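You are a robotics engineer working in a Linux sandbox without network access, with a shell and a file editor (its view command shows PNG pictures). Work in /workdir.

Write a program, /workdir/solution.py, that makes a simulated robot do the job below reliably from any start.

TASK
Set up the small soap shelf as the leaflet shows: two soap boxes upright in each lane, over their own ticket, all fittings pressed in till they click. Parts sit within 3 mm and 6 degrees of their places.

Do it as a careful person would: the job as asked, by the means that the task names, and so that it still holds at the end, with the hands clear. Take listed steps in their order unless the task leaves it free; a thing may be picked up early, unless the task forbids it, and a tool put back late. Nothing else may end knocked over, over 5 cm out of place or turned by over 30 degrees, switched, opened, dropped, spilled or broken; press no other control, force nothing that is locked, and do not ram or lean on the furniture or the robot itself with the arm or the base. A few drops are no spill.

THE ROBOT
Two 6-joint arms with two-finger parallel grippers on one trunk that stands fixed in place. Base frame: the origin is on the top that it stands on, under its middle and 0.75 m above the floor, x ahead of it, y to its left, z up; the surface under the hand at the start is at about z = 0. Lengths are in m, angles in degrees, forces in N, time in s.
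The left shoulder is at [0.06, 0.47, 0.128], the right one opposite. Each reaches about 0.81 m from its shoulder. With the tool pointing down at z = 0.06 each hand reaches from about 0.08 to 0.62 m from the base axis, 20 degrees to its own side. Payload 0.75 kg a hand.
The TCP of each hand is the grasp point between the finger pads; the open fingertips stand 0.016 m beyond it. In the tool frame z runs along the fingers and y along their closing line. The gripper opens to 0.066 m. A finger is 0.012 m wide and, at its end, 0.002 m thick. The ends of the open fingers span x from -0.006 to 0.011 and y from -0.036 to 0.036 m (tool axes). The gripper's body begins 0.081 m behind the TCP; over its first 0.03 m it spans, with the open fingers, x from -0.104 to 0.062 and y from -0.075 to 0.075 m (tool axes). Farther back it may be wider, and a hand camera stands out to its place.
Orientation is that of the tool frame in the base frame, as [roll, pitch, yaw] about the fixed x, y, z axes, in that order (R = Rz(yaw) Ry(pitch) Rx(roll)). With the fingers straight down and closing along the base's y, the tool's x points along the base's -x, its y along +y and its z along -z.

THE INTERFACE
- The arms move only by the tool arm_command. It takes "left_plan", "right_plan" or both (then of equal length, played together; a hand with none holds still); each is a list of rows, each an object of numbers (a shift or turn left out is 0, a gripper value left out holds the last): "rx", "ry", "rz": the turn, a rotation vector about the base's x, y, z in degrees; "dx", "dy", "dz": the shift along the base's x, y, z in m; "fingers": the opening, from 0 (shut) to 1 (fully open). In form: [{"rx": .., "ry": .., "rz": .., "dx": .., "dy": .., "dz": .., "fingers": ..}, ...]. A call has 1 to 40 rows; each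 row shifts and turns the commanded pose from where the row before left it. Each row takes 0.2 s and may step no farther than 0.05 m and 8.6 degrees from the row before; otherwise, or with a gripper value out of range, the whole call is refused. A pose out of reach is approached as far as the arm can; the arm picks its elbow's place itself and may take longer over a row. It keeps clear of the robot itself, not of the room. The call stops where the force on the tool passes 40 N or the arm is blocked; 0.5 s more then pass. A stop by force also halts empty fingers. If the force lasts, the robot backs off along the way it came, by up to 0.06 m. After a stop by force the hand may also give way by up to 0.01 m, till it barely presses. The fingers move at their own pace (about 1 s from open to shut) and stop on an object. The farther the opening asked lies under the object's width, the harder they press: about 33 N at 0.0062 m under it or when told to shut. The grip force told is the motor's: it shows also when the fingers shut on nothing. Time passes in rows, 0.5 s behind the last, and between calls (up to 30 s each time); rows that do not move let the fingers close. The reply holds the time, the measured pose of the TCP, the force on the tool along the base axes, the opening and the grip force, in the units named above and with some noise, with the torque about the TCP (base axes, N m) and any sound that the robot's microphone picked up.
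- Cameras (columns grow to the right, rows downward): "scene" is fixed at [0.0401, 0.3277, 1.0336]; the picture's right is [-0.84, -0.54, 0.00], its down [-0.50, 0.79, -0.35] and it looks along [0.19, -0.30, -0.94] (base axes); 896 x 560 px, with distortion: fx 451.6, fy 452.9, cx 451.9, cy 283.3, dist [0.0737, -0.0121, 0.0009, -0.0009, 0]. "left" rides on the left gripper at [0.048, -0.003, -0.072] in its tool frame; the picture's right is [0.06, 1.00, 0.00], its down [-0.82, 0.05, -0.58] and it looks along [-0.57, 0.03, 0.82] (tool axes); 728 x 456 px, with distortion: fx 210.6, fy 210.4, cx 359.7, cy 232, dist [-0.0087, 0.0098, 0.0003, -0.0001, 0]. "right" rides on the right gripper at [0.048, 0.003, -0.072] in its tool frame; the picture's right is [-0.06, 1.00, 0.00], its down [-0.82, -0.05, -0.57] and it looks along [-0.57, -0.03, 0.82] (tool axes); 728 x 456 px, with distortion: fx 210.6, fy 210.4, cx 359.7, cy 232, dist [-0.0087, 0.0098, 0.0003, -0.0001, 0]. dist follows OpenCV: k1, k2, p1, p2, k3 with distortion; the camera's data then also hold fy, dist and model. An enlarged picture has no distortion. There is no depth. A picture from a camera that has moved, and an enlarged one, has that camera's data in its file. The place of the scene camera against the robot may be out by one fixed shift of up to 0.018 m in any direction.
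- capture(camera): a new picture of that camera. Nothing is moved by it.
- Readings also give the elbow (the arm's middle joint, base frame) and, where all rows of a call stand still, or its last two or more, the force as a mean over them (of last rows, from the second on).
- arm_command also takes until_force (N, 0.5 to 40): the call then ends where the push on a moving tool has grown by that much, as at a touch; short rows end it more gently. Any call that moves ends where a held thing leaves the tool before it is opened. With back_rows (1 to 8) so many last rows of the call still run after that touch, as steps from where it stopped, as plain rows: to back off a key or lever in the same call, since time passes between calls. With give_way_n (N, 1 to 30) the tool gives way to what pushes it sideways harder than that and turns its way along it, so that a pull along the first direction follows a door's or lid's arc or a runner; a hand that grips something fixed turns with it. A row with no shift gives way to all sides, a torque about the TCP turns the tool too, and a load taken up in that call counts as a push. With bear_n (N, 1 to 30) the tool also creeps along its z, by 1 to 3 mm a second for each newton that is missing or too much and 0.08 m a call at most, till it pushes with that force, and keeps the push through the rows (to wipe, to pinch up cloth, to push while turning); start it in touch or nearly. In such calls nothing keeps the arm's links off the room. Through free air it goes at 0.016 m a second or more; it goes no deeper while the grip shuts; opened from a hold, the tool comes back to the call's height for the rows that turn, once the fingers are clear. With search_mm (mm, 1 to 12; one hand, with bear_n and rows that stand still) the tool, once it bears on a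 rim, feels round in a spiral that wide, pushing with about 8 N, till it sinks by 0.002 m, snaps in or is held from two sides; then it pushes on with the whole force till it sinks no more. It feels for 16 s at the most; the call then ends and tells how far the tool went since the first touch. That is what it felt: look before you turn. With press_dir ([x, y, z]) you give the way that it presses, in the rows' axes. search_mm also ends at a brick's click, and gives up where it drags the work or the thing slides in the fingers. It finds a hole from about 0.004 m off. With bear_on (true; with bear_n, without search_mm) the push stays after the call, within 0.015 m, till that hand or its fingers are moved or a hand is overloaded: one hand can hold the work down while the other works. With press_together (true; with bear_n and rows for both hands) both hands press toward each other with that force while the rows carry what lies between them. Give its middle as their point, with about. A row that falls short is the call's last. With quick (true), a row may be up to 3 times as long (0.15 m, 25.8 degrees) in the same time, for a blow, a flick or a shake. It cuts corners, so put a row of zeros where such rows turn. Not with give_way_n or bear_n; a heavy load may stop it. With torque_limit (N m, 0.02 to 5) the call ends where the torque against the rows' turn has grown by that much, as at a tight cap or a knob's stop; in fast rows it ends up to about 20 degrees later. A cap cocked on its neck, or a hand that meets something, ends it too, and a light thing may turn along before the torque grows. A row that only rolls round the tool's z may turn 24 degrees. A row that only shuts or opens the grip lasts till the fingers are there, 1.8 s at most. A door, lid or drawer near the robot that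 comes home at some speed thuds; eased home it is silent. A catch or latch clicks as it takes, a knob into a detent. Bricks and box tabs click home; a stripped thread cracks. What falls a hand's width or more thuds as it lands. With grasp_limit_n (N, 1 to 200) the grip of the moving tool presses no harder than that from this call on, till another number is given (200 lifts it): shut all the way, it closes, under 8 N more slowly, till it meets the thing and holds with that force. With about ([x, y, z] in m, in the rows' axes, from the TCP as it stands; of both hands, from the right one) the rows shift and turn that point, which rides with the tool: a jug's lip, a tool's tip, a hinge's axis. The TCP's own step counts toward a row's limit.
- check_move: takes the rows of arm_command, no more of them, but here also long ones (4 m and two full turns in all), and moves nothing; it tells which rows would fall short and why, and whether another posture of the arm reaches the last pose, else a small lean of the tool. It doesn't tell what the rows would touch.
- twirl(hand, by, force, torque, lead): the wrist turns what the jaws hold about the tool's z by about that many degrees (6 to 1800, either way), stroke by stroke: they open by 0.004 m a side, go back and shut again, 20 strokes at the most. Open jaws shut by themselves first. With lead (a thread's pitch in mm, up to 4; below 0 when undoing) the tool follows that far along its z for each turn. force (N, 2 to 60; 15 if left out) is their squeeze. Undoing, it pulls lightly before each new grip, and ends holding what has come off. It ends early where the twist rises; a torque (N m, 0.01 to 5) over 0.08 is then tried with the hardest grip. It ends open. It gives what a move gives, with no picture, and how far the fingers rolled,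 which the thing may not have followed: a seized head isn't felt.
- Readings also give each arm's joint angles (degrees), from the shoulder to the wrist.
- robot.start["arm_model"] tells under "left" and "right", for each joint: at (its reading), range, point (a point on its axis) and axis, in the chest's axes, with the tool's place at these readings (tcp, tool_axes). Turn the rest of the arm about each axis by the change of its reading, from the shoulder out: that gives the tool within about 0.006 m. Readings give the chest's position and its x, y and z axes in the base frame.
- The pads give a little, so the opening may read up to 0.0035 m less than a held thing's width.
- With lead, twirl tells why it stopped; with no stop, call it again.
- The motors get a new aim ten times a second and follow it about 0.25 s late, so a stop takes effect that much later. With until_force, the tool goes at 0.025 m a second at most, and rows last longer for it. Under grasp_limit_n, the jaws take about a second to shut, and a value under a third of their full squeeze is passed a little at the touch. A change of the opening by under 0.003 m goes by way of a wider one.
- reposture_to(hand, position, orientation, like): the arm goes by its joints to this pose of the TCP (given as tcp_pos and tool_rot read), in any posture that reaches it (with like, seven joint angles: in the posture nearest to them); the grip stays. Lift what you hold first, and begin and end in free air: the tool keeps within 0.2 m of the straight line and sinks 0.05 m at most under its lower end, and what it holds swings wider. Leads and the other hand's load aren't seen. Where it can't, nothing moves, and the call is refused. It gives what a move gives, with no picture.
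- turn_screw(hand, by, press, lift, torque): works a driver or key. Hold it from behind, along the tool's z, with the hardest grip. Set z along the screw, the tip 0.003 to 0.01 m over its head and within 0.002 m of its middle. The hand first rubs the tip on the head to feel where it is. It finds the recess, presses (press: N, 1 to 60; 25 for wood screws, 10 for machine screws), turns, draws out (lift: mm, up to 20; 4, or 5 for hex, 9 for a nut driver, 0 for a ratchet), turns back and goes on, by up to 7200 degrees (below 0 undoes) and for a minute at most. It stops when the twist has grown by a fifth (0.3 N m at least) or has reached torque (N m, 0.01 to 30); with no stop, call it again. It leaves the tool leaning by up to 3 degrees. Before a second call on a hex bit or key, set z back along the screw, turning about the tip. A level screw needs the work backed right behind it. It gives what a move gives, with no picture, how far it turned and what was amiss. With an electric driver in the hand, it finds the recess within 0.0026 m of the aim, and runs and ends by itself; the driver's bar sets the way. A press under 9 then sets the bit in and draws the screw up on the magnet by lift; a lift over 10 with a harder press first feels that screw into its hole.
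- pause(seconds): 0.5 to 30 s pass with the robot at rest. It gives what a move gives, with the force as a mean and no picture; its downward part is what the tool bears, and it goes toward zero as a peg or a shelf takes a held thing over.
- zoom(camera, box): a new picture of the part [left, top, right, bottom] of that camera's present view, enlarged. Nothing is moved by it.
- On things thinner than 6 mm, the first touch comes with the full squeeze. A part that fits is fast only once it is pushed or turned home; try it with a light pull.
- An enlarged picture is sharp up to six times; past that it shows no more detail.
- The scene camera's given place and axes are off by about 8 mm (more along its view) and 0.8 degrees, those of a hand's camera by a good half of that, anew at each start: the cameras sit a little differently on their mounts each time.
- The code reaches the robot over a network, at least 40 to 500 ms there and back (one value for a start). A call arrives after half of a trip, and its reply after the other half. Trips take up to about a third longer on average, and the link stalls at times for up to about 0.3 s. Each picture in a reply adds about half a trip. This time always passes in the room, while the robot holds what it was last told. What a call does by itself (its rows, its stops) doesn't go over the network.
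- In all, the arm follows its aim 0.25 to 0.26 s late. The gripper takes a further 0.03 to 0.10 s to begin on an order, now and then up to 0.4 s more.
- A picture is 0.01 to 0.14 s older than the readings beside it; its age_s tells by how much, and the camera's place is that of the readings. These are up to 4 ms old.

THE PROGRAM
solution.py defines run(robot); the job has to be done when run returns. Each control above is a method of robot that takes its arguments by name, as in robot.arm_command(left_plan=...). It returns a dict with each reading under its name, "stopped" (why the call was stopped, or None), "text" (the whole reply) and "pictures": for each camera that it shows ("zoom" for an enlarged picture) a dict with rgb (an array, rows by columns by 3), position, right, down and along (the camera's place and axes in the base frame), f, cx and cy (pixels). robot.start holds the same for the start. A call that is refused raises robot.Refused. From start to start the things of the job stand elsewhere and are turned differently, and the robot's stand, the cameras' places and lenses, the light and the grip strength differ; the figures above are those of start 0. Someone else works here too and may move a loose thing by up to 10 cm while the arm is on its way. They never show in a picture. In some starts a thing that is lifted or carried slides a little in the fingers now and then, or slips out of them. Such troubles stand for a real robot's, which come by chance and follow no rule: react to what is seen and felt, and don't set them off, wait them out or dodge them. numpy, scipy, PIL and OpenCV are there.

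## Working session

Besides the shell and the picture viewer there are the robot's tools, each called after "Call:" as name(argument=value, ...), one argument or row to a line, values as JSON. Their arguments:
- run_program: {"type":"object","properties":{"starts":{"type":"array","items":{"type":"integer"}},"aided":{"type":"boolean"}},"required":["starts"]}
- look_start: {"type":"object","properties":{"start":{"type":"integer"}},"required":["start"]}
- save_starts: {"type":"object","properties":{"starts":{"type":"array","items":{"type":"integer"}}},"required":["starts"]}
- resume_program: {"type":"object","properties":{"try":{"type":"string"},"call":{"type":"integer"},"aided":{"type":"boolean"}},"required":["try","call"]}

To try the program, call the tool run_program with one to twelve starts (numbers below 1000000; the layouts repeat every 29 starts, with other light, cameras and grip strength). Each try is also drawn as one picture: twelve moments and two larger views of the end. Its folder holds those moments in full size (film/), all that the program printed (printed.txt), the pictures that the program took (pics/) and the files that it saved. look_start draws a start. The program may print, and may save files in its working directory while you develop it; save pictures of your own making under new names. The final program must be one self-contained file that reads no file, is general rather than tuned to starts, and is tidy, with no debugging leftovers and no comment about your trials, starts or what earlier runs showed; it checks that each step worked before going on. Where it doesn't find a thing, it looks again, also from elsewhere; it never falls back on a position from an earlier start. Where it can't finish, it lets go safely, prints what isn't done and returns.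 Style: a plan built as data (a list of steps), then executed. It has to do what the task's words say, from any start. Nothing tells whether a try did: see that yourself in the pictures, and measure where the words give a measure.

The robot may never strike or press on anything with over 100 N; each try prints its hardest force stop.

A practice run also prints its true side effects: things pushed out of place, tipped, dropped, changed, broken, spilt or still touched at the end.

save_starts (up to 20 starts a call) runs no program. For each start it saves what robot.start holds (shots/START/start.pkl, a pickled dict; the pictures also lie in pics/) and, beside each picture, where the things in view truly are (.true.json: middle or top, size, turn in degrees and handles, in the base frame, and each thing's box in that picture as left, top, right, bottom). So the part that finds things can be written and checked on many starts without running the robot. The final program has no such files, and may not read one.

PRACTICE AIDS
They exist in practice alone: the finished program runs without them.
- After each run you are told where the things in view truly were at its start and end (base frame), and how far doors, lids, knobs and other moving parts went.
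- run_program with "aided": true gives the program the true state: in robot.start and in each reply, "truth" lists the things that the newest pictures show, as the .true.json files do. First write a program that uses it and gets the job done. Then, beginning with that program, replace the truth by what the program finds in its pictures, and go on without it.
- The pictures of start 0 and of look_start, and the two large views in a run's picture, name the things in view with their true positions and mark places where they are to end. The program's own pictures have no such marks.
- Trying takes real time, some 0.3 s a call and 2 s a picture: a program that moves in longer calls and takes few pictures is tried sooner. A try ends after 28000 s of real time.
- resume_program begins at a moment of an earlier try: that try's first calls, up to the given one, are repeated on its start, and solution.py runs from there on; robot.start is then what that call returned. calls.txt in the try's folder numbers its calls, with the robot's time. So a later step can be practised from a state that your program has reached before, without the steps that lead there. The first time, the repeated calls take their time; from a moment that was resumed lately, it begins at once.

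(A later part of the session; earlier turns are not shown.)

```bash
cd /workdir; ls -R runs/003_start3 | head -80; cat runs/003_start3/calls.txt; head -c 9000 runs/003_start3/printed.txt
```

```text
runs/003_start3:
calls.txt
film
film.png
pics
printed.txt
solution.py

runs/003_start3/film:
00_0s.png
01_0s.png
02_0s.png
03_2s.png
04_2s.png
05_2s.png
06_2s.png
07_2s.png
08_2s.png
09_3s.png
10_3s.png
11_3s.png

runs/003_start3/pics:
000_left.json
000_left.png
000_right.json
000_right.png
000_scene.json
000_scene.png
002_scene.json
002_scene.png
003_zoom.json
003_zoom.png
004_zoom.json
004_zoom.png
005_zoom.json
005_zoom.png
006_zoom.json
006_zoom.png
007_zoom.json
007_zoom.png
008_zoom.json
008_zoom.png
009_zoom.json
009_zoom.png
010_zoom.json
010_zoom.png
011_zoom.json
011_zoom.png
1 1.8 s arm_command
2 1.9 s capture
3 2.0 s zoom
4 2.2 s zoom
5 2.3 s zoom
6 2.5 s zoom
7 2.6 s zoom
8 2.8 s zoom
9 2.9 s zoom
10 3.0 s zoom
11 3.2 s zoom
dict_keys(['stopped', 'text', 't', 'left_tcp_pos', 'left_tool_rot', 'left_force', 'left_moment', 'left_gripper_width', 'left_grip_force', 'left_joint angles', 'left_elbow', 'right_tcp_pos', 'right_tool_rot', 'right_force', 'right_moment', 'right_gripper_width', 'right_grip_force', 'right_joint angles', 'right_elbow', 'chest position', 'chest axes', 'truth', 'pictures', 'arm_model'])
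[{'name': 'slotted shelf base', 'centre': [0.378, 0.05, 0.011], 'size': [0.312, 0.172, 0.021], 'yaw': -90.0, 'tilt': 0, 'foot_top_z': [0.0, 0.021]}, {'name': 'lavender soap box', 'centre': [0.594, -0.257, 0.026], 'size': [0.076, 0.03, 0.052], 'yaw': 88.0, 'tilt': 0, 'foot_top_z': [0.0, 0.052]}, {'name': 'lavender soap box', 'centre': [0.405, -0.165, 0.026], 'size': [0.076, 0.03, 0.052], 'yaw': -42.0, 'tilt': 0, 'foot_top_z': [0.0, 0.052]}, {'name': 'olive soap box', 'centre': [0.404, -0.355, 0.026], 'size': [0.076, 0.03, 0.052], 'yaw': -1.0, 'tilt': 0, 'foot_top_z': [0.0, 0.052]}, {'name': 'olive soap box', 'centre': [0.101, -0.174, 0.026], 'size': [0.076, 0.03, 0.052], 'yaw': 101.0, 'tilt': 0, 'foot_top_z': [0.0, 0.052]}, {'name': 'orange soap box', 'centre': [0.303, -0.302, 0.026], 'size': [0.076, 0.03, 0.052], 'yaw': -59.0, 'tilt': 0, 'foot_top_z': [0.0, 0.052]}, {'name': 'orange soap box', 'centre': [0.222, -0.002, 0.026], 'size': [0.076, 0.03, 0.052], 'yaw': -173.0, 'tilt': 0, 'foot_top_z': [0.0, 0.052]}, {'name': 'lane divider', 'centre': [0.216, 0.204, 0.023], 'size': [0.014, 0.116, 0.046], 'yaw': 46.0, 'tilt': 0, 'foot_top_z': [0.0, 0.046]}, {'name': 'lane divider', 'centre': [0.258, 0.347, 0.023], 'size': [0.014, 0.116, 0.046], 'yaw': -31.0, 'tilt': 0, 'foot_top_z': [0.0, 0.046]}, {'name': 'lane divider', 'centre': [0.25, 0.471, 0.023], 'size': [0.014, 0.116, 0.046], 'yaw': -114.0, 'tilt': 0, 'foot_top_z': [0.0, 0.046]}, {'name': 'lane divider', 'centre': [0.413, 0.541, 0.023], 'size': [0.014, 0.116, 0.046], 'yaw': -1.0, 'tilt': 0, 'foot_top_z': [0.0, 0.046]}, {'name': 'front fence', 'centre': [0.5, 0.141, 0.014], 'size': [0.068, 0.014, 0.027], 'yaw': 71.0, 'tilt': 0, 'foot_top_z': [0.0, 0.027]}, {'name': 'back stop', 'centre': [0.595, 0.309, 0.028], 'size': [0.044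, 0.028, 0.056], 'yaw': -131.0, 'tilt': 0, 'foot_top_z': [0.0, 0.056]}, {'name': 'lavender price ticket', 'centre': [0.43, 0.258, 0.016], 'size': [0.054, 0.016, 0.031], 'yaw': -141.0, 'tilt': 0, 'foot_top_z': [0.0, 0.031]}, {'name': 'front fence', 'centre': [0.637, 0.506, 0.014], 'size': [0.068, 0.014, 0.027], 'yaw': 107.0, 'tilt': 0, 'foot_top_z': [0.0, 0.027]}, {'name': 'back stop', 'centre': [0.555, 0.402, 0.028], 'size': [0.044, 0.028, 0.056], 'yaw': -117.0, 'tilt': 0, 'foot_top_z': [0.0, 0.056]}]
t: 1.8
left_tcp_pos: [0.2263, 0.4472, 0.2812]
left_tool_rot: [-179.8, -0.3, 179.9]
left_force: [3.6, -0.8, 2.5]
left_moment: [-0.02, -0.18, 0.03]
left_gripper_width: 0.0661
left_grip_force: 0.0
left_joint angles: [7.6, -34.8, 0.0, 110.8, 0.2, 104.3, 7.4]
left_elbow: [-0.0609, 0.486, 0.4078]
right_tcp_pos: [0.2266, -0.2909, 0.3124]
right_tool_rot: [-179.7, -0.2, -180.0]
right_force: [1.4, 2.7, 2.9]
right_moment: [0.08, -0.11, -0.04]
right_gripper_width: 0.0661
right_grip_force: 0.1
right_joint angles: [47.0, -19.3, 0.0, 93.6, 0.0, 106.1, 46.9]
right_elbow: [0.031, -0.5011, 0.431]
left joints allow a turn about the tool's z of: [180.0, -160.0]
right joints allow a turn about the tool's z of: [120.0, -220.0]
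chest position: [-0.0002, 0.0, 0.1281]
chest axes: [[1.0, 0.0, 0.0], [0.0, 1.0, 0.0], [0.0, 0.0, 1.0]]
dict_keys(['stopped', 'text', 't', 'left_tcp_pos', 'left_tool_rot', 'left_force', 'left_moment', 'left_gripper_width', 'left_grip_force', 'left_joint angles', 'left_elbow', 'right_tcp_pos', 'right_tool_rot', 'right_force', 'right_moment', 'right_gripper_width', 'right_grip_force', 'right_joint angles', 'right_elbow', "left joints allow a turn about the tool's z of", "right joints allow a turn about the tool's z of", 'chest position', 'chest axes', 'truth', 'pictures']) dict_keys([])
taken
[{'name': 'slotted shelf base', 'centre': [0.378, 0.05, 0.011], 'size': [0.312, 0.172, 0.021], 'yaw': -90.0, 'tilt': 0, 'foot_top_z': [0.0, 0.021]}, {'name': 'lavender soap box', 'centre': [0.594, -0.257, 0.026], 'size': [0.076, 0.03, 0.052], 'yaw': 88.0, 'tilt': 0, 'foot_top_z': [0.0, 0.052]}, {'name': 'lavender soap box', 'centre': [0.405, -0.165, 0.026], 'size': [0.076, 0.03, 0.052], 'yaw': -42.0, 'tilt': 0, 'foot_top_z': [0.0, 0.052]}, {'name': 'olive soap box', 'centre': [0.404, -0.355, 0.026], 'size': [0.076, 0.03, 0.052], 'yaw': -1.0, 'tilt': 0, 'foot_top_z': [0.0, 0.052]}, {'name': 'olive soap box', 'centre': [0.101, -0.174, 0.026], 'size': [0.076, 0.03, 0.052], 'yaw': 101.0, 'tilt': 0, 'foot_top_z': [0.0, 0.052]}, {'name': 'orange soap box', 'centre': [0.303, -0.302, 0.026], 'size': [0.076, 0.03, 0.052], 'yaw': -59.0, 'tilt': 0, 'foot_top_z': [0.0, 0.052]}, {'name': 'orange soap box', 'centre': [0.222, -0.002, 0.026], 'size': [0.076, 0.03, 0.052], 'yaw': -173.0, 'tilt': 0, 'foot_top_z': [0.0, 0.052]}, {'name': 'lane divider', 'centre': [0.216, 0.204, 0.023], 'size': [0.014, 0.116, 0.046], 'yaw': 46.0, 'tilt': 0, 'foot_top_z': [0.0, 0.046]}, {'name': 'lane divider', 'centre': [0.258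, 0.347, 0.023], 'size': [0.014, 0.116, 0.046], 'yaw': -31.0, 'tilt': 0, 'foot_top_z': [0.0, 0.046]}, {'name': 'lane divider', 'centre': [0.25, 0.471, 0.023], 'size': [0.014, 0.116, 0.046], 'yaw': -114.0, 'tilt': 0, 'foot_top_z': [0.0, 0.046]}, {'name': 'lane divider', 'centre': [0.413, 0.541, 0.023], 'size': [0.014, 0.116, 0.046], 'yaw': -1.0, 'tilt': 0, 'foot_top_z': [0.0, 0.046]}, {'name': 'front fence', 'centre': [0.5, 0.141, 0.014], 'size': [0.068, 0.014, 0.027], 'yaw': 71.0, 'tilt': 0, 'foot_top_z': [0.0, 0.027]}, {'name': 'back stop', 'centre': [0.595, 0.309, 0.028], 'size': [0.044, 0.028, 0.056], 'yaw': -131.0, 'tilt': 0, 'foot_top_z': [0.0, 0.056]}, {'name': 'lavender price ticket', 'centre': [0.43, 0.258, 0.016], 'size': [0.054, 0.016, 0.031], 'yaw': -141.0, 'tilt': 0, 'foot_top_z': [0.0, 0.031]}, {'name': 'front fence', 'centre': [0.637, 0.506, 0.014], 'size': [0.068, 0.014, 0.027], 'yaw': 107.0, 'tilt': 0, 'foot_top_z': [0.0, 0.027]}, {'name': 'back stop', 'centre': [0.555, 0.402, 0.028], 'size': [0.044, 0.028, 0.056], 'yaw': -117.0, 'tilt': 0, 'foot_top_z': [0.0, 0.056]}]
3.69 times; it has an f, cx and cy of its own
{'position': array([-0.1669,  0.042 ,  1.4738]), 'right': array([ 0.1091, -0.994 ,  0.    ]), 'down': array([-0.952 , -0.1045, -0.2876]), 'along': array([ 0.2859,  0.0314, -0.9578]), 'f': 2670.6, 'cx': 262.4, 'cy': 978.2, 'age_s': 0.098, 'rgb': (563, 896, 3)}
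7.50 times; it has an f, cx and cy of its own
{'position': array([-0.1669,  0.042 ,  1.4738]), 'right': array([ 0.1091, -0.994 ,  0.    ]), 'down': array([-0.952 , -0.1045, -0.2876]), 'along': array([ 0.2859,  0.0314, -0.9578]), 'f': 5432.1, 'cx': 461.7, 'cy': 1959.6, 'age_s': 0.105, 'rgb': (563, 896, 3)}
7.52 times; it has an f, cx and cy of its own
{'position': array([-0.1669,  0.042 ,  1.4738]), 'right': array([ 0.1091, -0.994 ,  0.    ]), 'down': array([-0.952 , -0.1045, -0.2876]), 'along': array([ 0.2859,  0.0314, -0.9578]), 'f': 5439.4, 'cx': -359.0, 'cy': 1886.5, 'age_s': 0.112, 'rgb': (563, 896, 3)}
7.49 times; it has an f, cx and cy of its own
{'position': array([-0.1669,  0.042 ,  1.4738]), 'right': array([ 0.1091, -0.994 ,  0.    ]), 'down': array([-0.952 , -0.1045, -0.2876]), 'along': array([ 0.2859,  0.0314, -0.9578]), 'f': 5421.1, 'cx': 499.2, 'cy': 1551.7, 'age_s': 0.095, 'rgb': (563, 896, 3)}
7.50 times; it has an f, cx and cy of its own
{'position': array([-0.1669,  0.042 ,  1.4738]), 'right': array([ 0.1091, -0.994 ,  0.    ]), 'down': array([-0.952 , -0.1045, -0.2876]), 'along': array([ 0.2859,  0.0314, -0.9578]), 'f': 5428.4, 'cx': -285.0, 'cy': 1367.4, 'age_s': 0.102, 'rgb': (563, 896, 3)}
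4.92 times; it has an f, cx and cy of its own
{'position': array([-0.1669,  0.042 ,  1.4738]), 'right': array([ 0.1091, -0.994 ,  0.    ]), 'down': array([-0.952 , -0.1045, -0.2876]), 'along': array([ 0.2859,  0.0314, -0.9578]), 'f': 3560.2, 'cx': 310.0, 'cy': 554.9, 'age_s': 0.095, 'rgb': (563, 896, 3)}
4.53 times; it has an f, cx and cy of its own
{'position': array([-0.1669,  0.042 ,  1.4738]), 'right': array([ 0.1091, -0.994 ,  0.    ]), 'down': array([-0.952 , -0.1045, -0.2876]), 'along': array([ 0.2859,  0.0314, -0.9578]), 'f': 3278.2, 'cx': 1129.3, 'cy': 913.3, 'age_s': 0.102, 'rgb': (563, 896, 3)}
4.53 times; it has an f, cx and cy of its own
{'position': array([-0.1669,  0.042 ,  1.4738]), 'right': array([ 0.1091, -0.994 ,  0.    ]), 'down': array([-0.952 , -0.1045, -0.2876]), 'along': array([ 0.2859,  0.0314, -0.9578]), 'f': 3275.9, 'cx': 1129.9, 'cy': 375.3, 'age_s': 0.119, 'rgb': (563, 896, 3)}
4.53 times; it has an f, cx and cy of its own
{'position': array([-0.1669,  0.042 ,  1.4738]), 'right': array([ 0.1091, -0.994 ,  0.    ]), 'down': array([-0.952 , -0.1045, -0.2876]), 'along': array([ 0.2859,  0.0314, -0.957
```

View /workdir/runs/003_start3/film.png

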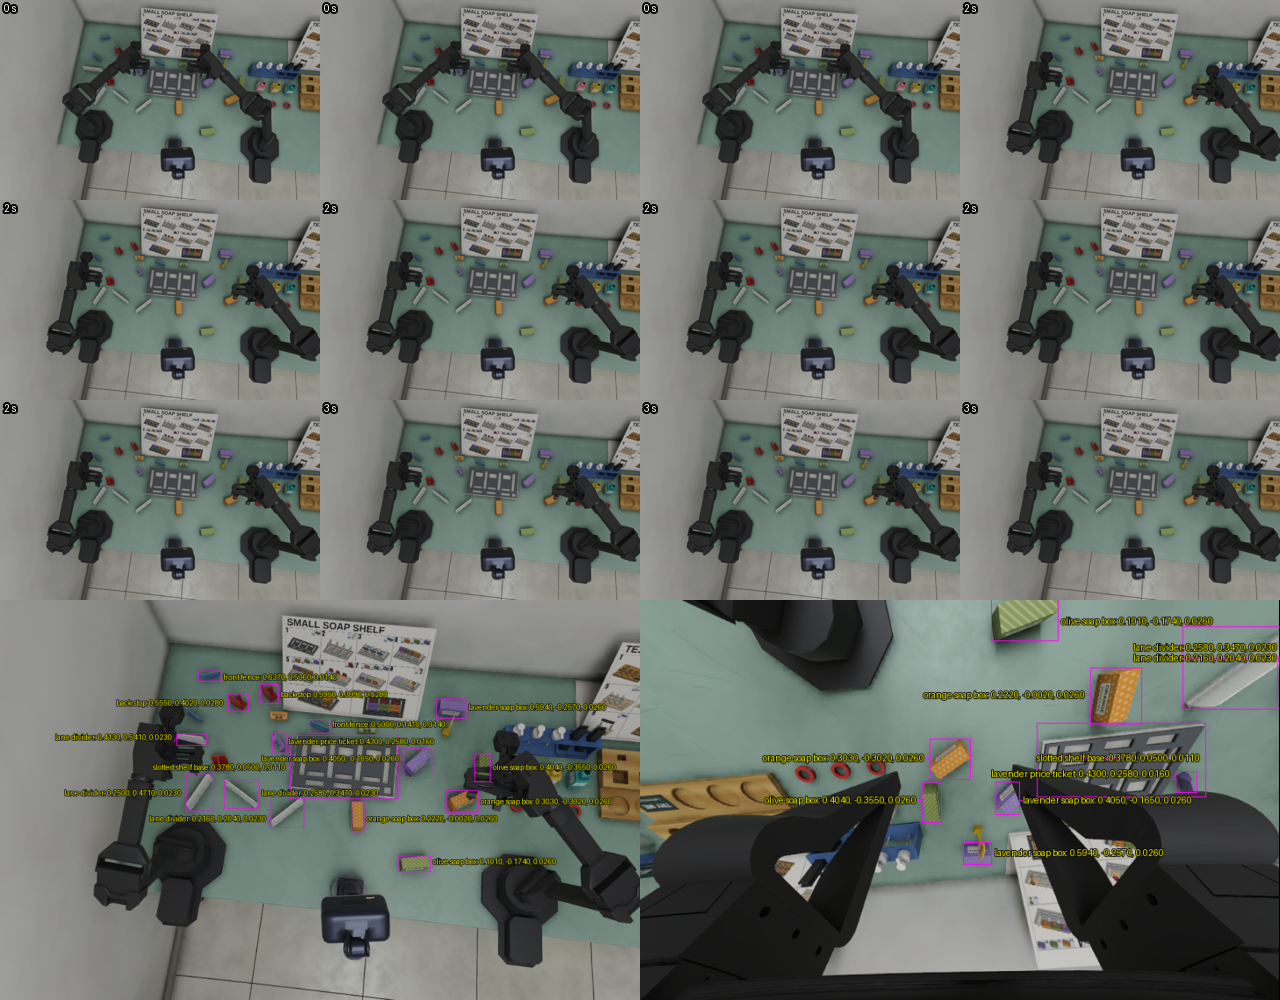

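```bash
cd /workdir; python3 -c "
import cv2,numpy as np
ims=[cv2.imread(f'runs/003_start3/pics/{s:03d}_zoom.png') for s in range(4,12)]
cv2.imwrite('dev/m.png',np.vstack([np.hstack(ims[:2]),np.hstack(ims[2:4])]))
cv2.imwrite('dev/m2.png',np.vstack([np.hstack(ims[4:6]),np.hstack(ims[6:8])]))
"
```

```text
(no output)
```

View /workdir/dev/m.png

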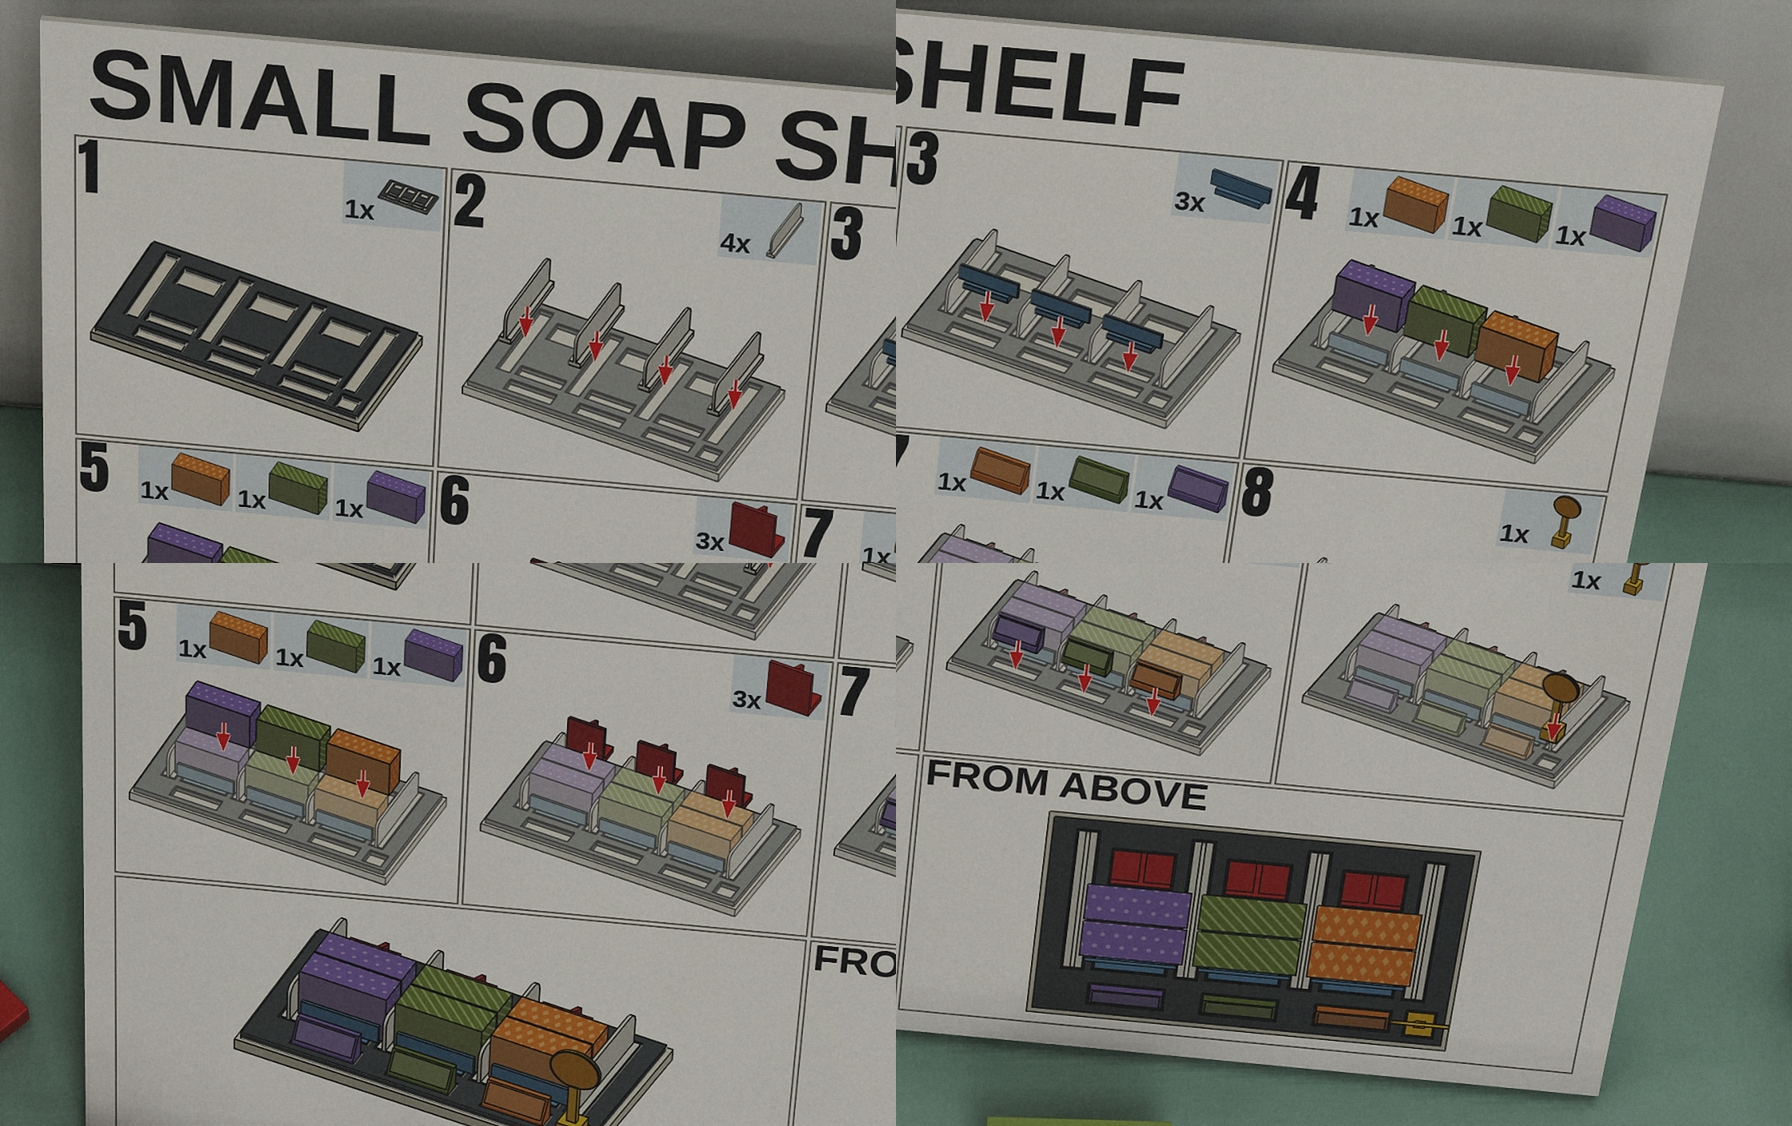

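View /workdir/dev/m2.png

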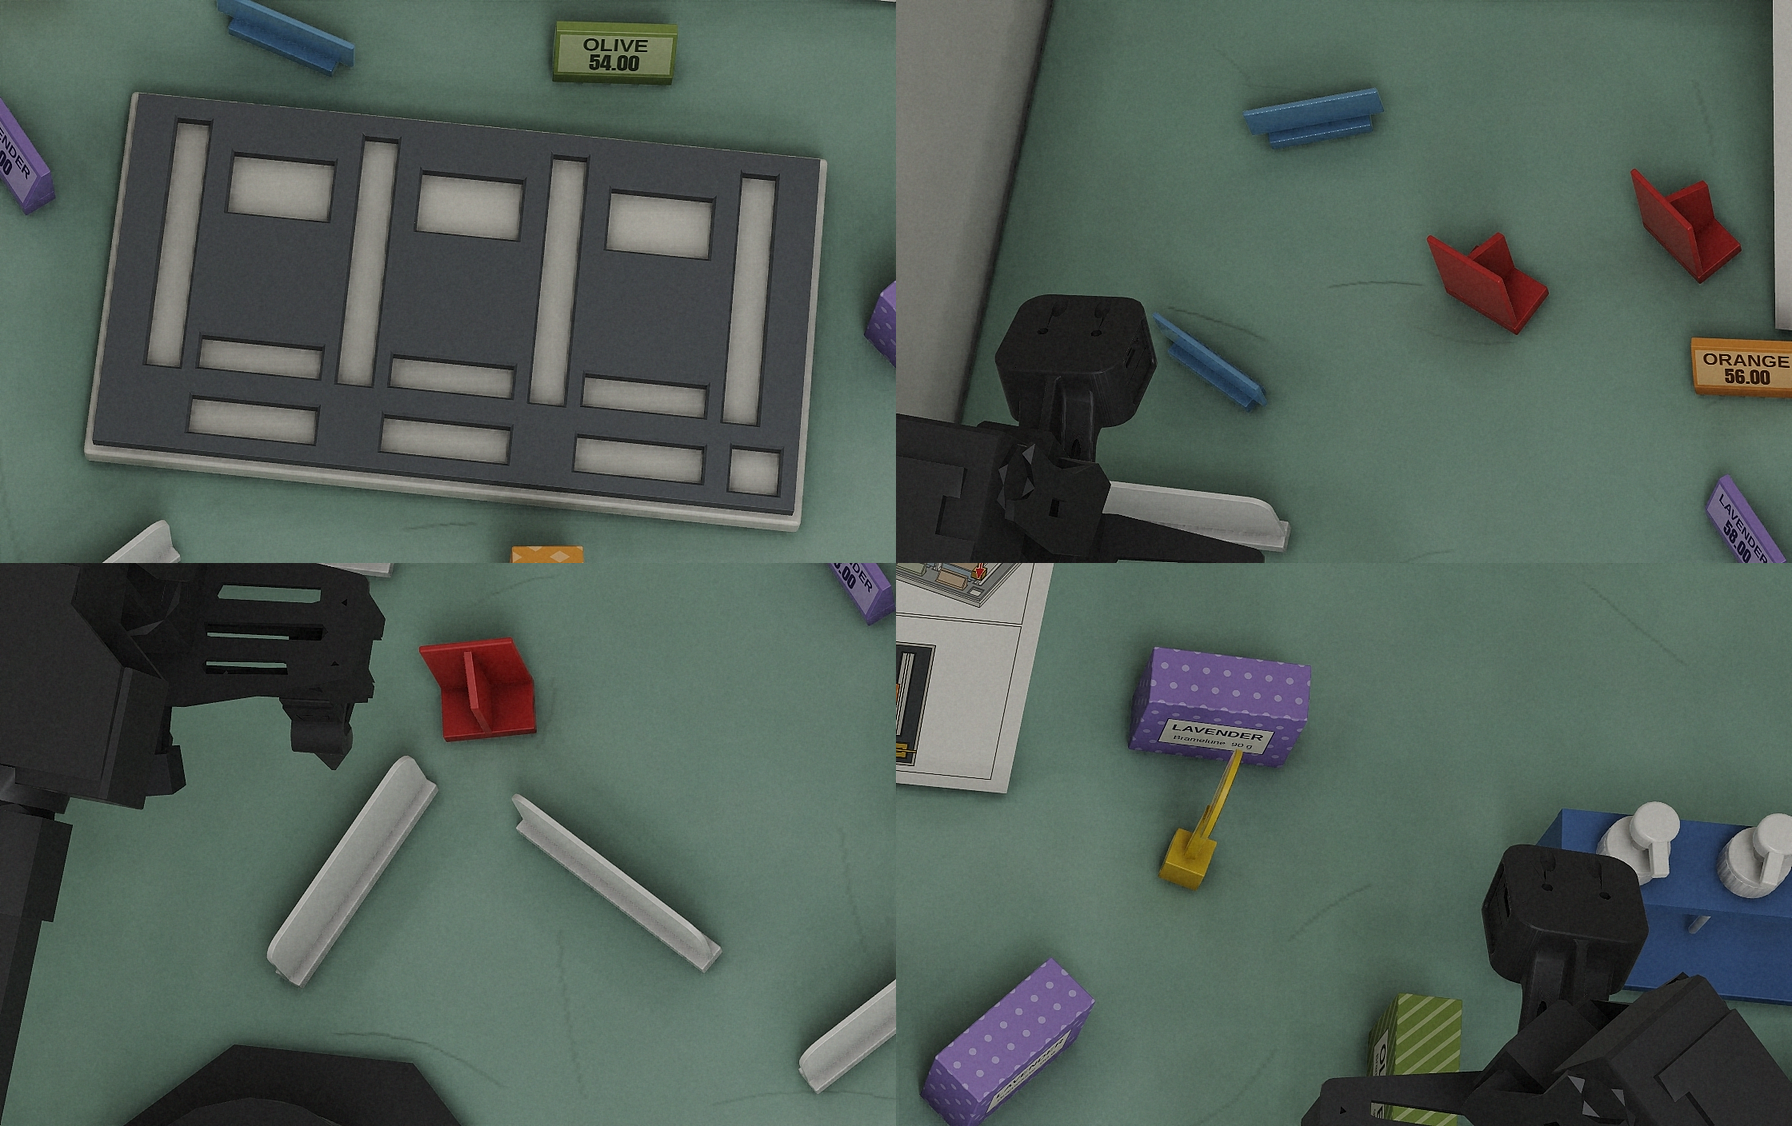

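```bash
cd /workdir; cat > dev/kit.py <<'E'
import numpy as np, pickle
from scipy.spatial.transform import Rotation as Rot
def R_of(rpy): return Rot.from_euler('xyz',rpy,degrees=True).as_matrix()
def down(yaw): return Rot.from_euler('z',yaw,degrees=True).as_matrix()@np.diag([-1.,1,-1])
def rows_between(p0,R0,p1,R1,step=0.045,astep=8.0,nmin=1):
    d=np.array(p1)-p0; rv=Rot.from_matrix(R1@R0.T).as_rotvec(degrees=True)
    n=max(nmin,int(np.ceil(max(np.linalg.norm(d)/step,np.linalg.norm(rv)/astep))))
    return [dict(zip(('dx','dy','dz','rx','ry','rz'),map(float,np.r_[d,rv]/n))) for _ in range(n)]
class Cmd:
    def __init__(s,robot):
        s.r=robot; s.last=robot.start
        s.p={h:np.array(s.last[h+'_tcp_pos']) for h in('left','right')}
        s.R={h:R_of(s.last[h+'_tool_rot']) for h in('left','right')}
    def go(s,targets,fingers=None,tail=0,step=0.045,**kw):
        pl={}
        for h,ws in targets.items():
            rows=[]
            for p,R in ws:
                rows+=rows_between(s.p[h],s.R[h],p,R,step=step); s.p[h]=np.array(p,float); s.R[h]=R
            if fingers is not None: rows[0]['fingers']=fingers
            pl[h+'_plan']=rows
        n=max(map(len,pl.values()))+tail
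        for k in pl: pl[k]=pl[k]+[{'dx':0.0}]*(n-len(pl[k]))
        for i in range(0,n,40):
            s.last=s.r.arm_command(**{k:v[i:i+40] for k,v in pl.items()},**kw)
        return s.last
E
cat > solution.py <<'E'
import sys; sys.path.insert(0,'/workdir/dev')
from kit import *
def run(robot):
    c=Cmd(robot)
    out={'start':robot.start}
    T={}
    for h,sg in(('left',1),('right',-1)):
        sh=np.array([0.06,0.47*sg,0])
        ws=[]
        for a in (55,90,120,150):
            ws.append((sh+[0.24*np.cos(np.radians(a)),-sg*0.24*np.sin(np.radians(a)),0.28],down(-sg*(a-55))))
        T[h]=ws
    r=c.go(T); print(r['text'],c.p)
    r=robot.capture(camera='scene'); out['scene']=r
    P=r['pictures']['scene']
    out['z']=[]
    for (x,y) in ((0.4,0.42),(0.37,0.05),(0.35,-0.25)):
        q=np.array([x,y,0])-P['position']; z=q@P['along']
        u=P['cx']+P['f']*(q@P['right'])/z; v=P['cy']+P['f']*(q@P['down'])/z
        w=P['f']*0.36/z; hh=w*560/896
        u=np.clip(u,w,896-w); v=np.clip(v,hh,560-hh)
        r=robot.zoom(camera='scene',box=[int(u-w),int(v-hh),int(u+w),int(v+hh)])
        out['z'].append(r)
    pickle.dump(out,open('survey.pkl','wb'))
E
```

```text
(no output)
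```

Call:
run_program(
  starts=[0,1],
)

```text
start 0: the program ran to its end; ended at 4 s after 5 calls; force stops 0; side effects: none; picture: runs/004_start0/film.png
truly, at the start (base frame, m): slotted shelf base middle [0.33, -0.019, 0.011], turned -90.0 degrees; lavender soap box middle [0.294, -0.375, 0.026], turned 21.0 degrees; lavender soap box middle [0.274, -0.288, 0.026], turned -55.0 degrees; olive soap box middle [0.404, -0.235, 0.026], turned 16.0 degrees; olive soap box middle [0.181, -0.235, 0.026], turned 59.0 degrees; orange soap box middle [0.403, -0.379, 0.026], turned -178.0 degrees; orange soap box middle [0.125, -0.002, 0.026], turned 143.0 degrees; lane divider middle [0.143, 0.122, 0.023], turned 163.0 degrees; lane divider middle [0.296, 0.225, 0.023], turned -61.0 degrees; lane divider middle [0.324, 0.343, 0.023], turned 91.0 degrees; lane divider middle [0.429, 0.247, 0.023], turned 39.0 degrees; front fence middle [0.579, 0.316, 0.014], turned 127.0 degrees; back stop middle [0.106, 0.297, 0.028], turned 116.0 degrees; lavender price ticket middle [0.46, 0.13, 0.016], turned -96.0 degrees; front fence middle [0.203, 0.302, 0.014], turned 61.0 degrees; back stop middle [0.157, 0.341, 0.014], turned 28.0 degrees
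truly, at the end (base frame, m): slotted shelf base middle [0.33, -0.019, 0.011], turned -90.0 degrees; lavender soap box middle [0.294, -0.375, 0.026], turned 21.0 degrees; lavender soap box middle [0.274, -0.288, 0.026], turned -55.0 degrees; olive soap box middle [0.404, -0.235, 0.026], turned 16.0 degrees; olive soap box middle [0.181, -0.235, 0.026], turned 59.0 degrees; orange soap box middle [0.403, -0.379, 0.026], turned -178.0 degrees; orange soap box middle [0.125, -0.002, 0.026], turned 143.0 degrees; lane divider middle [0.143, 0.122, 0.023], turned 163.0 degrees; lane divider middle [0.296, 0.225, 0.023], turned -61.0 degrees; lane divider middle [0.324, 0.343, 0.023], turned 91.0 degrees; lane divider middle [0.429, 0.247, 0.023], turned 39.0 degrees; front fence middle [0.579, 0.316, 0.014], turned 127.0 degrees; back stop middle [0.106, 0.297, 0.028], turned 116.0 degrees; lavender price ticket middle [0.46, 0.13, 0.016], turned -96.0 degrees; front fence middle [0.203, 0.302, 0.014], turned 61.0 degrees; back stop middle [0.157, 0.341, 0.014], turned 28.0 degrees
t: 2.6
left_tcp_pos: [0.1455, 0.2536, 0.2831]
left_tool_rot: [-180.0, 0.1, 166.1]
left_force: [1.3, -1.8, 2.2]
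left_moment: [0.13, 0.11, 0.02]
left_gripper_width: 0.0661
left_grip_force: 0.1
left_joint angles: [68.5, -23.0, 0.0, 102.3, 0.0, 100.6, 54.6]
left_elbow: [0.0371, 0.5282, 0.4269]
right_tcp_pos: [0.1134, -0.2443, 0.2846]
right_tool_rot: [179.7, 0.1, -158.5]
right_force: [1.2, 0.1, -0.3]
right_moment: [-0.05, 0.09, 0.0]
right_gripper_width: 0.0661
right_grip_force: 0.1
right_joint angles: [76.6, -23.2, 0.0, 102.3, 0.2, 100.7, 55.1]
right_elbow: [0.0449, -0.5319, 0.427]
left joints allow a turn about the tool's z of: [230.0, -120.0]
right joints allow a turn about the tool's z of: [120.0, -230.0]
the left upper arm leant on something, up to 26 N
chest position: [0.0002, -0.0002, 0.128]
chest axes: [[1.0, 0.0, 0.0], [0.0, 1.0, 0.0], [0.0, 0.0, 1.0]]
stops so far: 1
stopped in row 10 (left hand): the arm was blocked; the commanded pose is now the measured one {'left': array([-0.1478461,  0.35     ,  0.28     ]), 'right': array([-0.1478461, -0.35     ,  0.28     ])}

start 1: the program ran to its end; ended at 6 s after 5 calls; force stops 0; side effects: none; picture: runs/004_start1/film.png
truly, at the start (base frame, m): slotted shelf base middle [0.374, 0.033, 0.011], turned -90.0 degrees; lavender soap box middle [0.125, 0.029, 0.026], turned -160.0 degrees; lavender soap box middle [0.139, -0.177, 0.026], turned -32.0 degrees; olive soap box middle [0.617, -0.261, 0.026], turned 94.0 degrees; olive soap box middle [0.205, -0.297, 0.026], turned -145.0 degrees; orange soap box middle [0.314, -0.264, 0.026], turned 45.0 degrees; orange soap box middle [0.452, -0.18, 0.026], turned -92.0 degrees; lane divider middle [0.222, 0.054, 0.023], turned 148.0 degrees; lane divider middle [0.387, 0.359, 0.023], turned -115.0 degrees; lane divider middle [0.323, 0.419, 0.023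], turned 89.0 degrees; lane divider middle [0.276, 0.542, 0.023], turned 138.0 degrees; front fence middle [0.199, 0.271, 0.014], turned -12.0 degrees; back stop middle [0.645, 0.422, 0.028], turned 135.0 degrees; lavender price ticket middle [0.485, 0.312, 0.016], turned -144.0 degrees; front fence middle [0.371, 0.481, 0.014], turned -85.0 degrees; back stop middle [0.202, 0.372, 0.028], turned -120.0 degrees
truly, at the end (base frame, m): slotted shelf base middle [0.374, 0.033, 0.011], turned -90.0 degrees; lavender soap box middle [0.125, 0.029, 0.026], turned -160.0 degrees; lavender soap box middle [0.139, -0.177, 0.026], turned -32.0 degrees; olive soap box middle [0.617, -0.261, 0.026], turned 94.0 degrees; olive soap box middle [0.205, -0.297, 0.026], turned -145.0 degrees; orange soap box middle [0.314, -0.264, 0.026], turned 45.0 degrees; orange soap box middle [0.452, -0.18, 0.026], turned -92.0 degrees; lane divider middle [0.222, 0.054, 0.023], turned 148.0 degrees; lane divider middle [0.387, 0.359, 0.023], turned -115.0 degrees; lane divider middle [0.323, 0.419, 0.023], turned 89.0 degrees; lane divider middle [0.276, 0.542, 0.023], turned 138.0 degrees; front fence middle [0.199, 0.271, 0.014], turned -12.0 degrees; back stop middle [0.645, 0.422, 0.028], turned 135.0 degrees; lavender price ticket middle [0.485, 0.312, 0.016], turned -144.0 degrees; front fence middle [0.371, 0.481, 0.014], turned -85.0 degrees; back stop middle [0.202, 0.372, 0.028], turned -120.0 degrees
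t: 4.3
left_tcp_pos: [-0.1444, 0.353, 0.2828]
left_tool_rot: [-180.0, 0.1, 84.9]
left_force: [3.2, 1.2, -3.7]
left_moment: [0.09, -0.1, -0.01]
left_gripper_width: 0.066
left_grip_force: 0.0
left_joint angles: [150.3, -22.5, 0.0, 102.0, -0.1, 100.4, 55.2]
left_elbow: [0.1119, 0.5001, 0.428]
right_tcp_pos: [-0.1449, -0.3496, 0.2841]
right_tool_rot: [179.8, 0.2, -85.5]
right_force: [0.9, 0.0, 0.3]
right_moment: [-0.02, -0.15, 0.0]
right_gripper_width: 0.066
right_grip_force: 0.1
right_joint angles: [149.6, -22.2, 0.0, 101.5, 0.0, 100.4, 55.0]
right_elbow: [0.1099, -0.4991, 0.4281]
left joints allow a turn about the tool's z of: [230.0, -120.0]
right joints allow a turn about the tool's z of: [120.0, -230.0]
chest position: [0.0001, 0.0, 0.1279]
chest axes: [[1.0, 0.0, 0.0], [0.0, 1.0, 0.0], [0.0, 0.0, 1.0]] {'left': array([-0.1478461,  0.35     ,  0.28     ]), 'right': array([-0.1478461, -0.35     ,  0.28     ])}
```

```bash
cd /workdir; ls runs runs/*start0
```

```text
runs:
002_start1
003_start3
004_start0
004_start1

runs/004_start0:
calls.txt
film
film.png
pics
printed.txt
solution.py
survey.pkl
```

```bash
cd /workdir; python3 -c "
import cv2,numpy as np
ims=[cv2.imread(f'runs/004_start{s}/pics/002_scene.png') for s in (0,1)]
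cv2.imwrite('dev/m.png',np.hstack(ims))
"
```

```text
(no output)
```

View /workdir/dev/m.png

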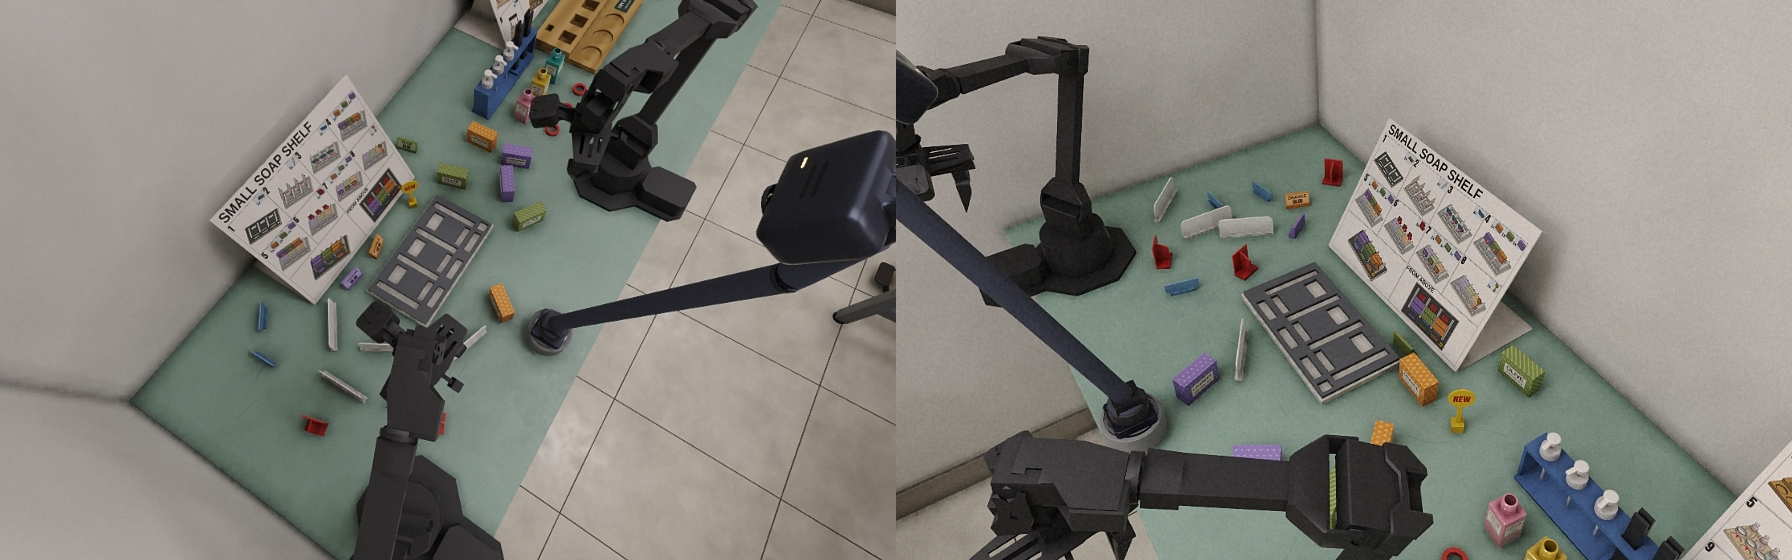

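```bash
cd /workdir; sed -i 's/0\.24\*/0.31*/g; s/,0\.28\],down(-sg\*(a-55))/,0.27],down(sg*(a-55)*0.0)/; s/(55,90,120,150)/(55,80,105,130)/; s/print(r\[.text.\],c.p)/print(r["stopped"])/' solution.py; cat solution.py | head -16
```

```text
import sys; sys.path.insert(0,'/workdir/dev')
from kit import *
def run(robot):
    c=Cmd(robot)
    out={'start':robot.start}
    T={}
    for h,sg in(('left',1),('right',-1)):
        sh=np.array([0.06,0.47*sg,0])
        ws=[]
        for a in (55,80,105,130):
            ws.append((sh+[0.31*np.cos(np.radians(a)),-sg*0.31*np.sin(np.radians(a)),0.27],down(sg*(a-55)*0.0)))
        T[h]=ws
    r=c.go(T); print(r["stopped"])
    r=robot.capture(camera='scene'); out['scene']=r
    P=r['pictures']['scene']
    out['z']=[]
```

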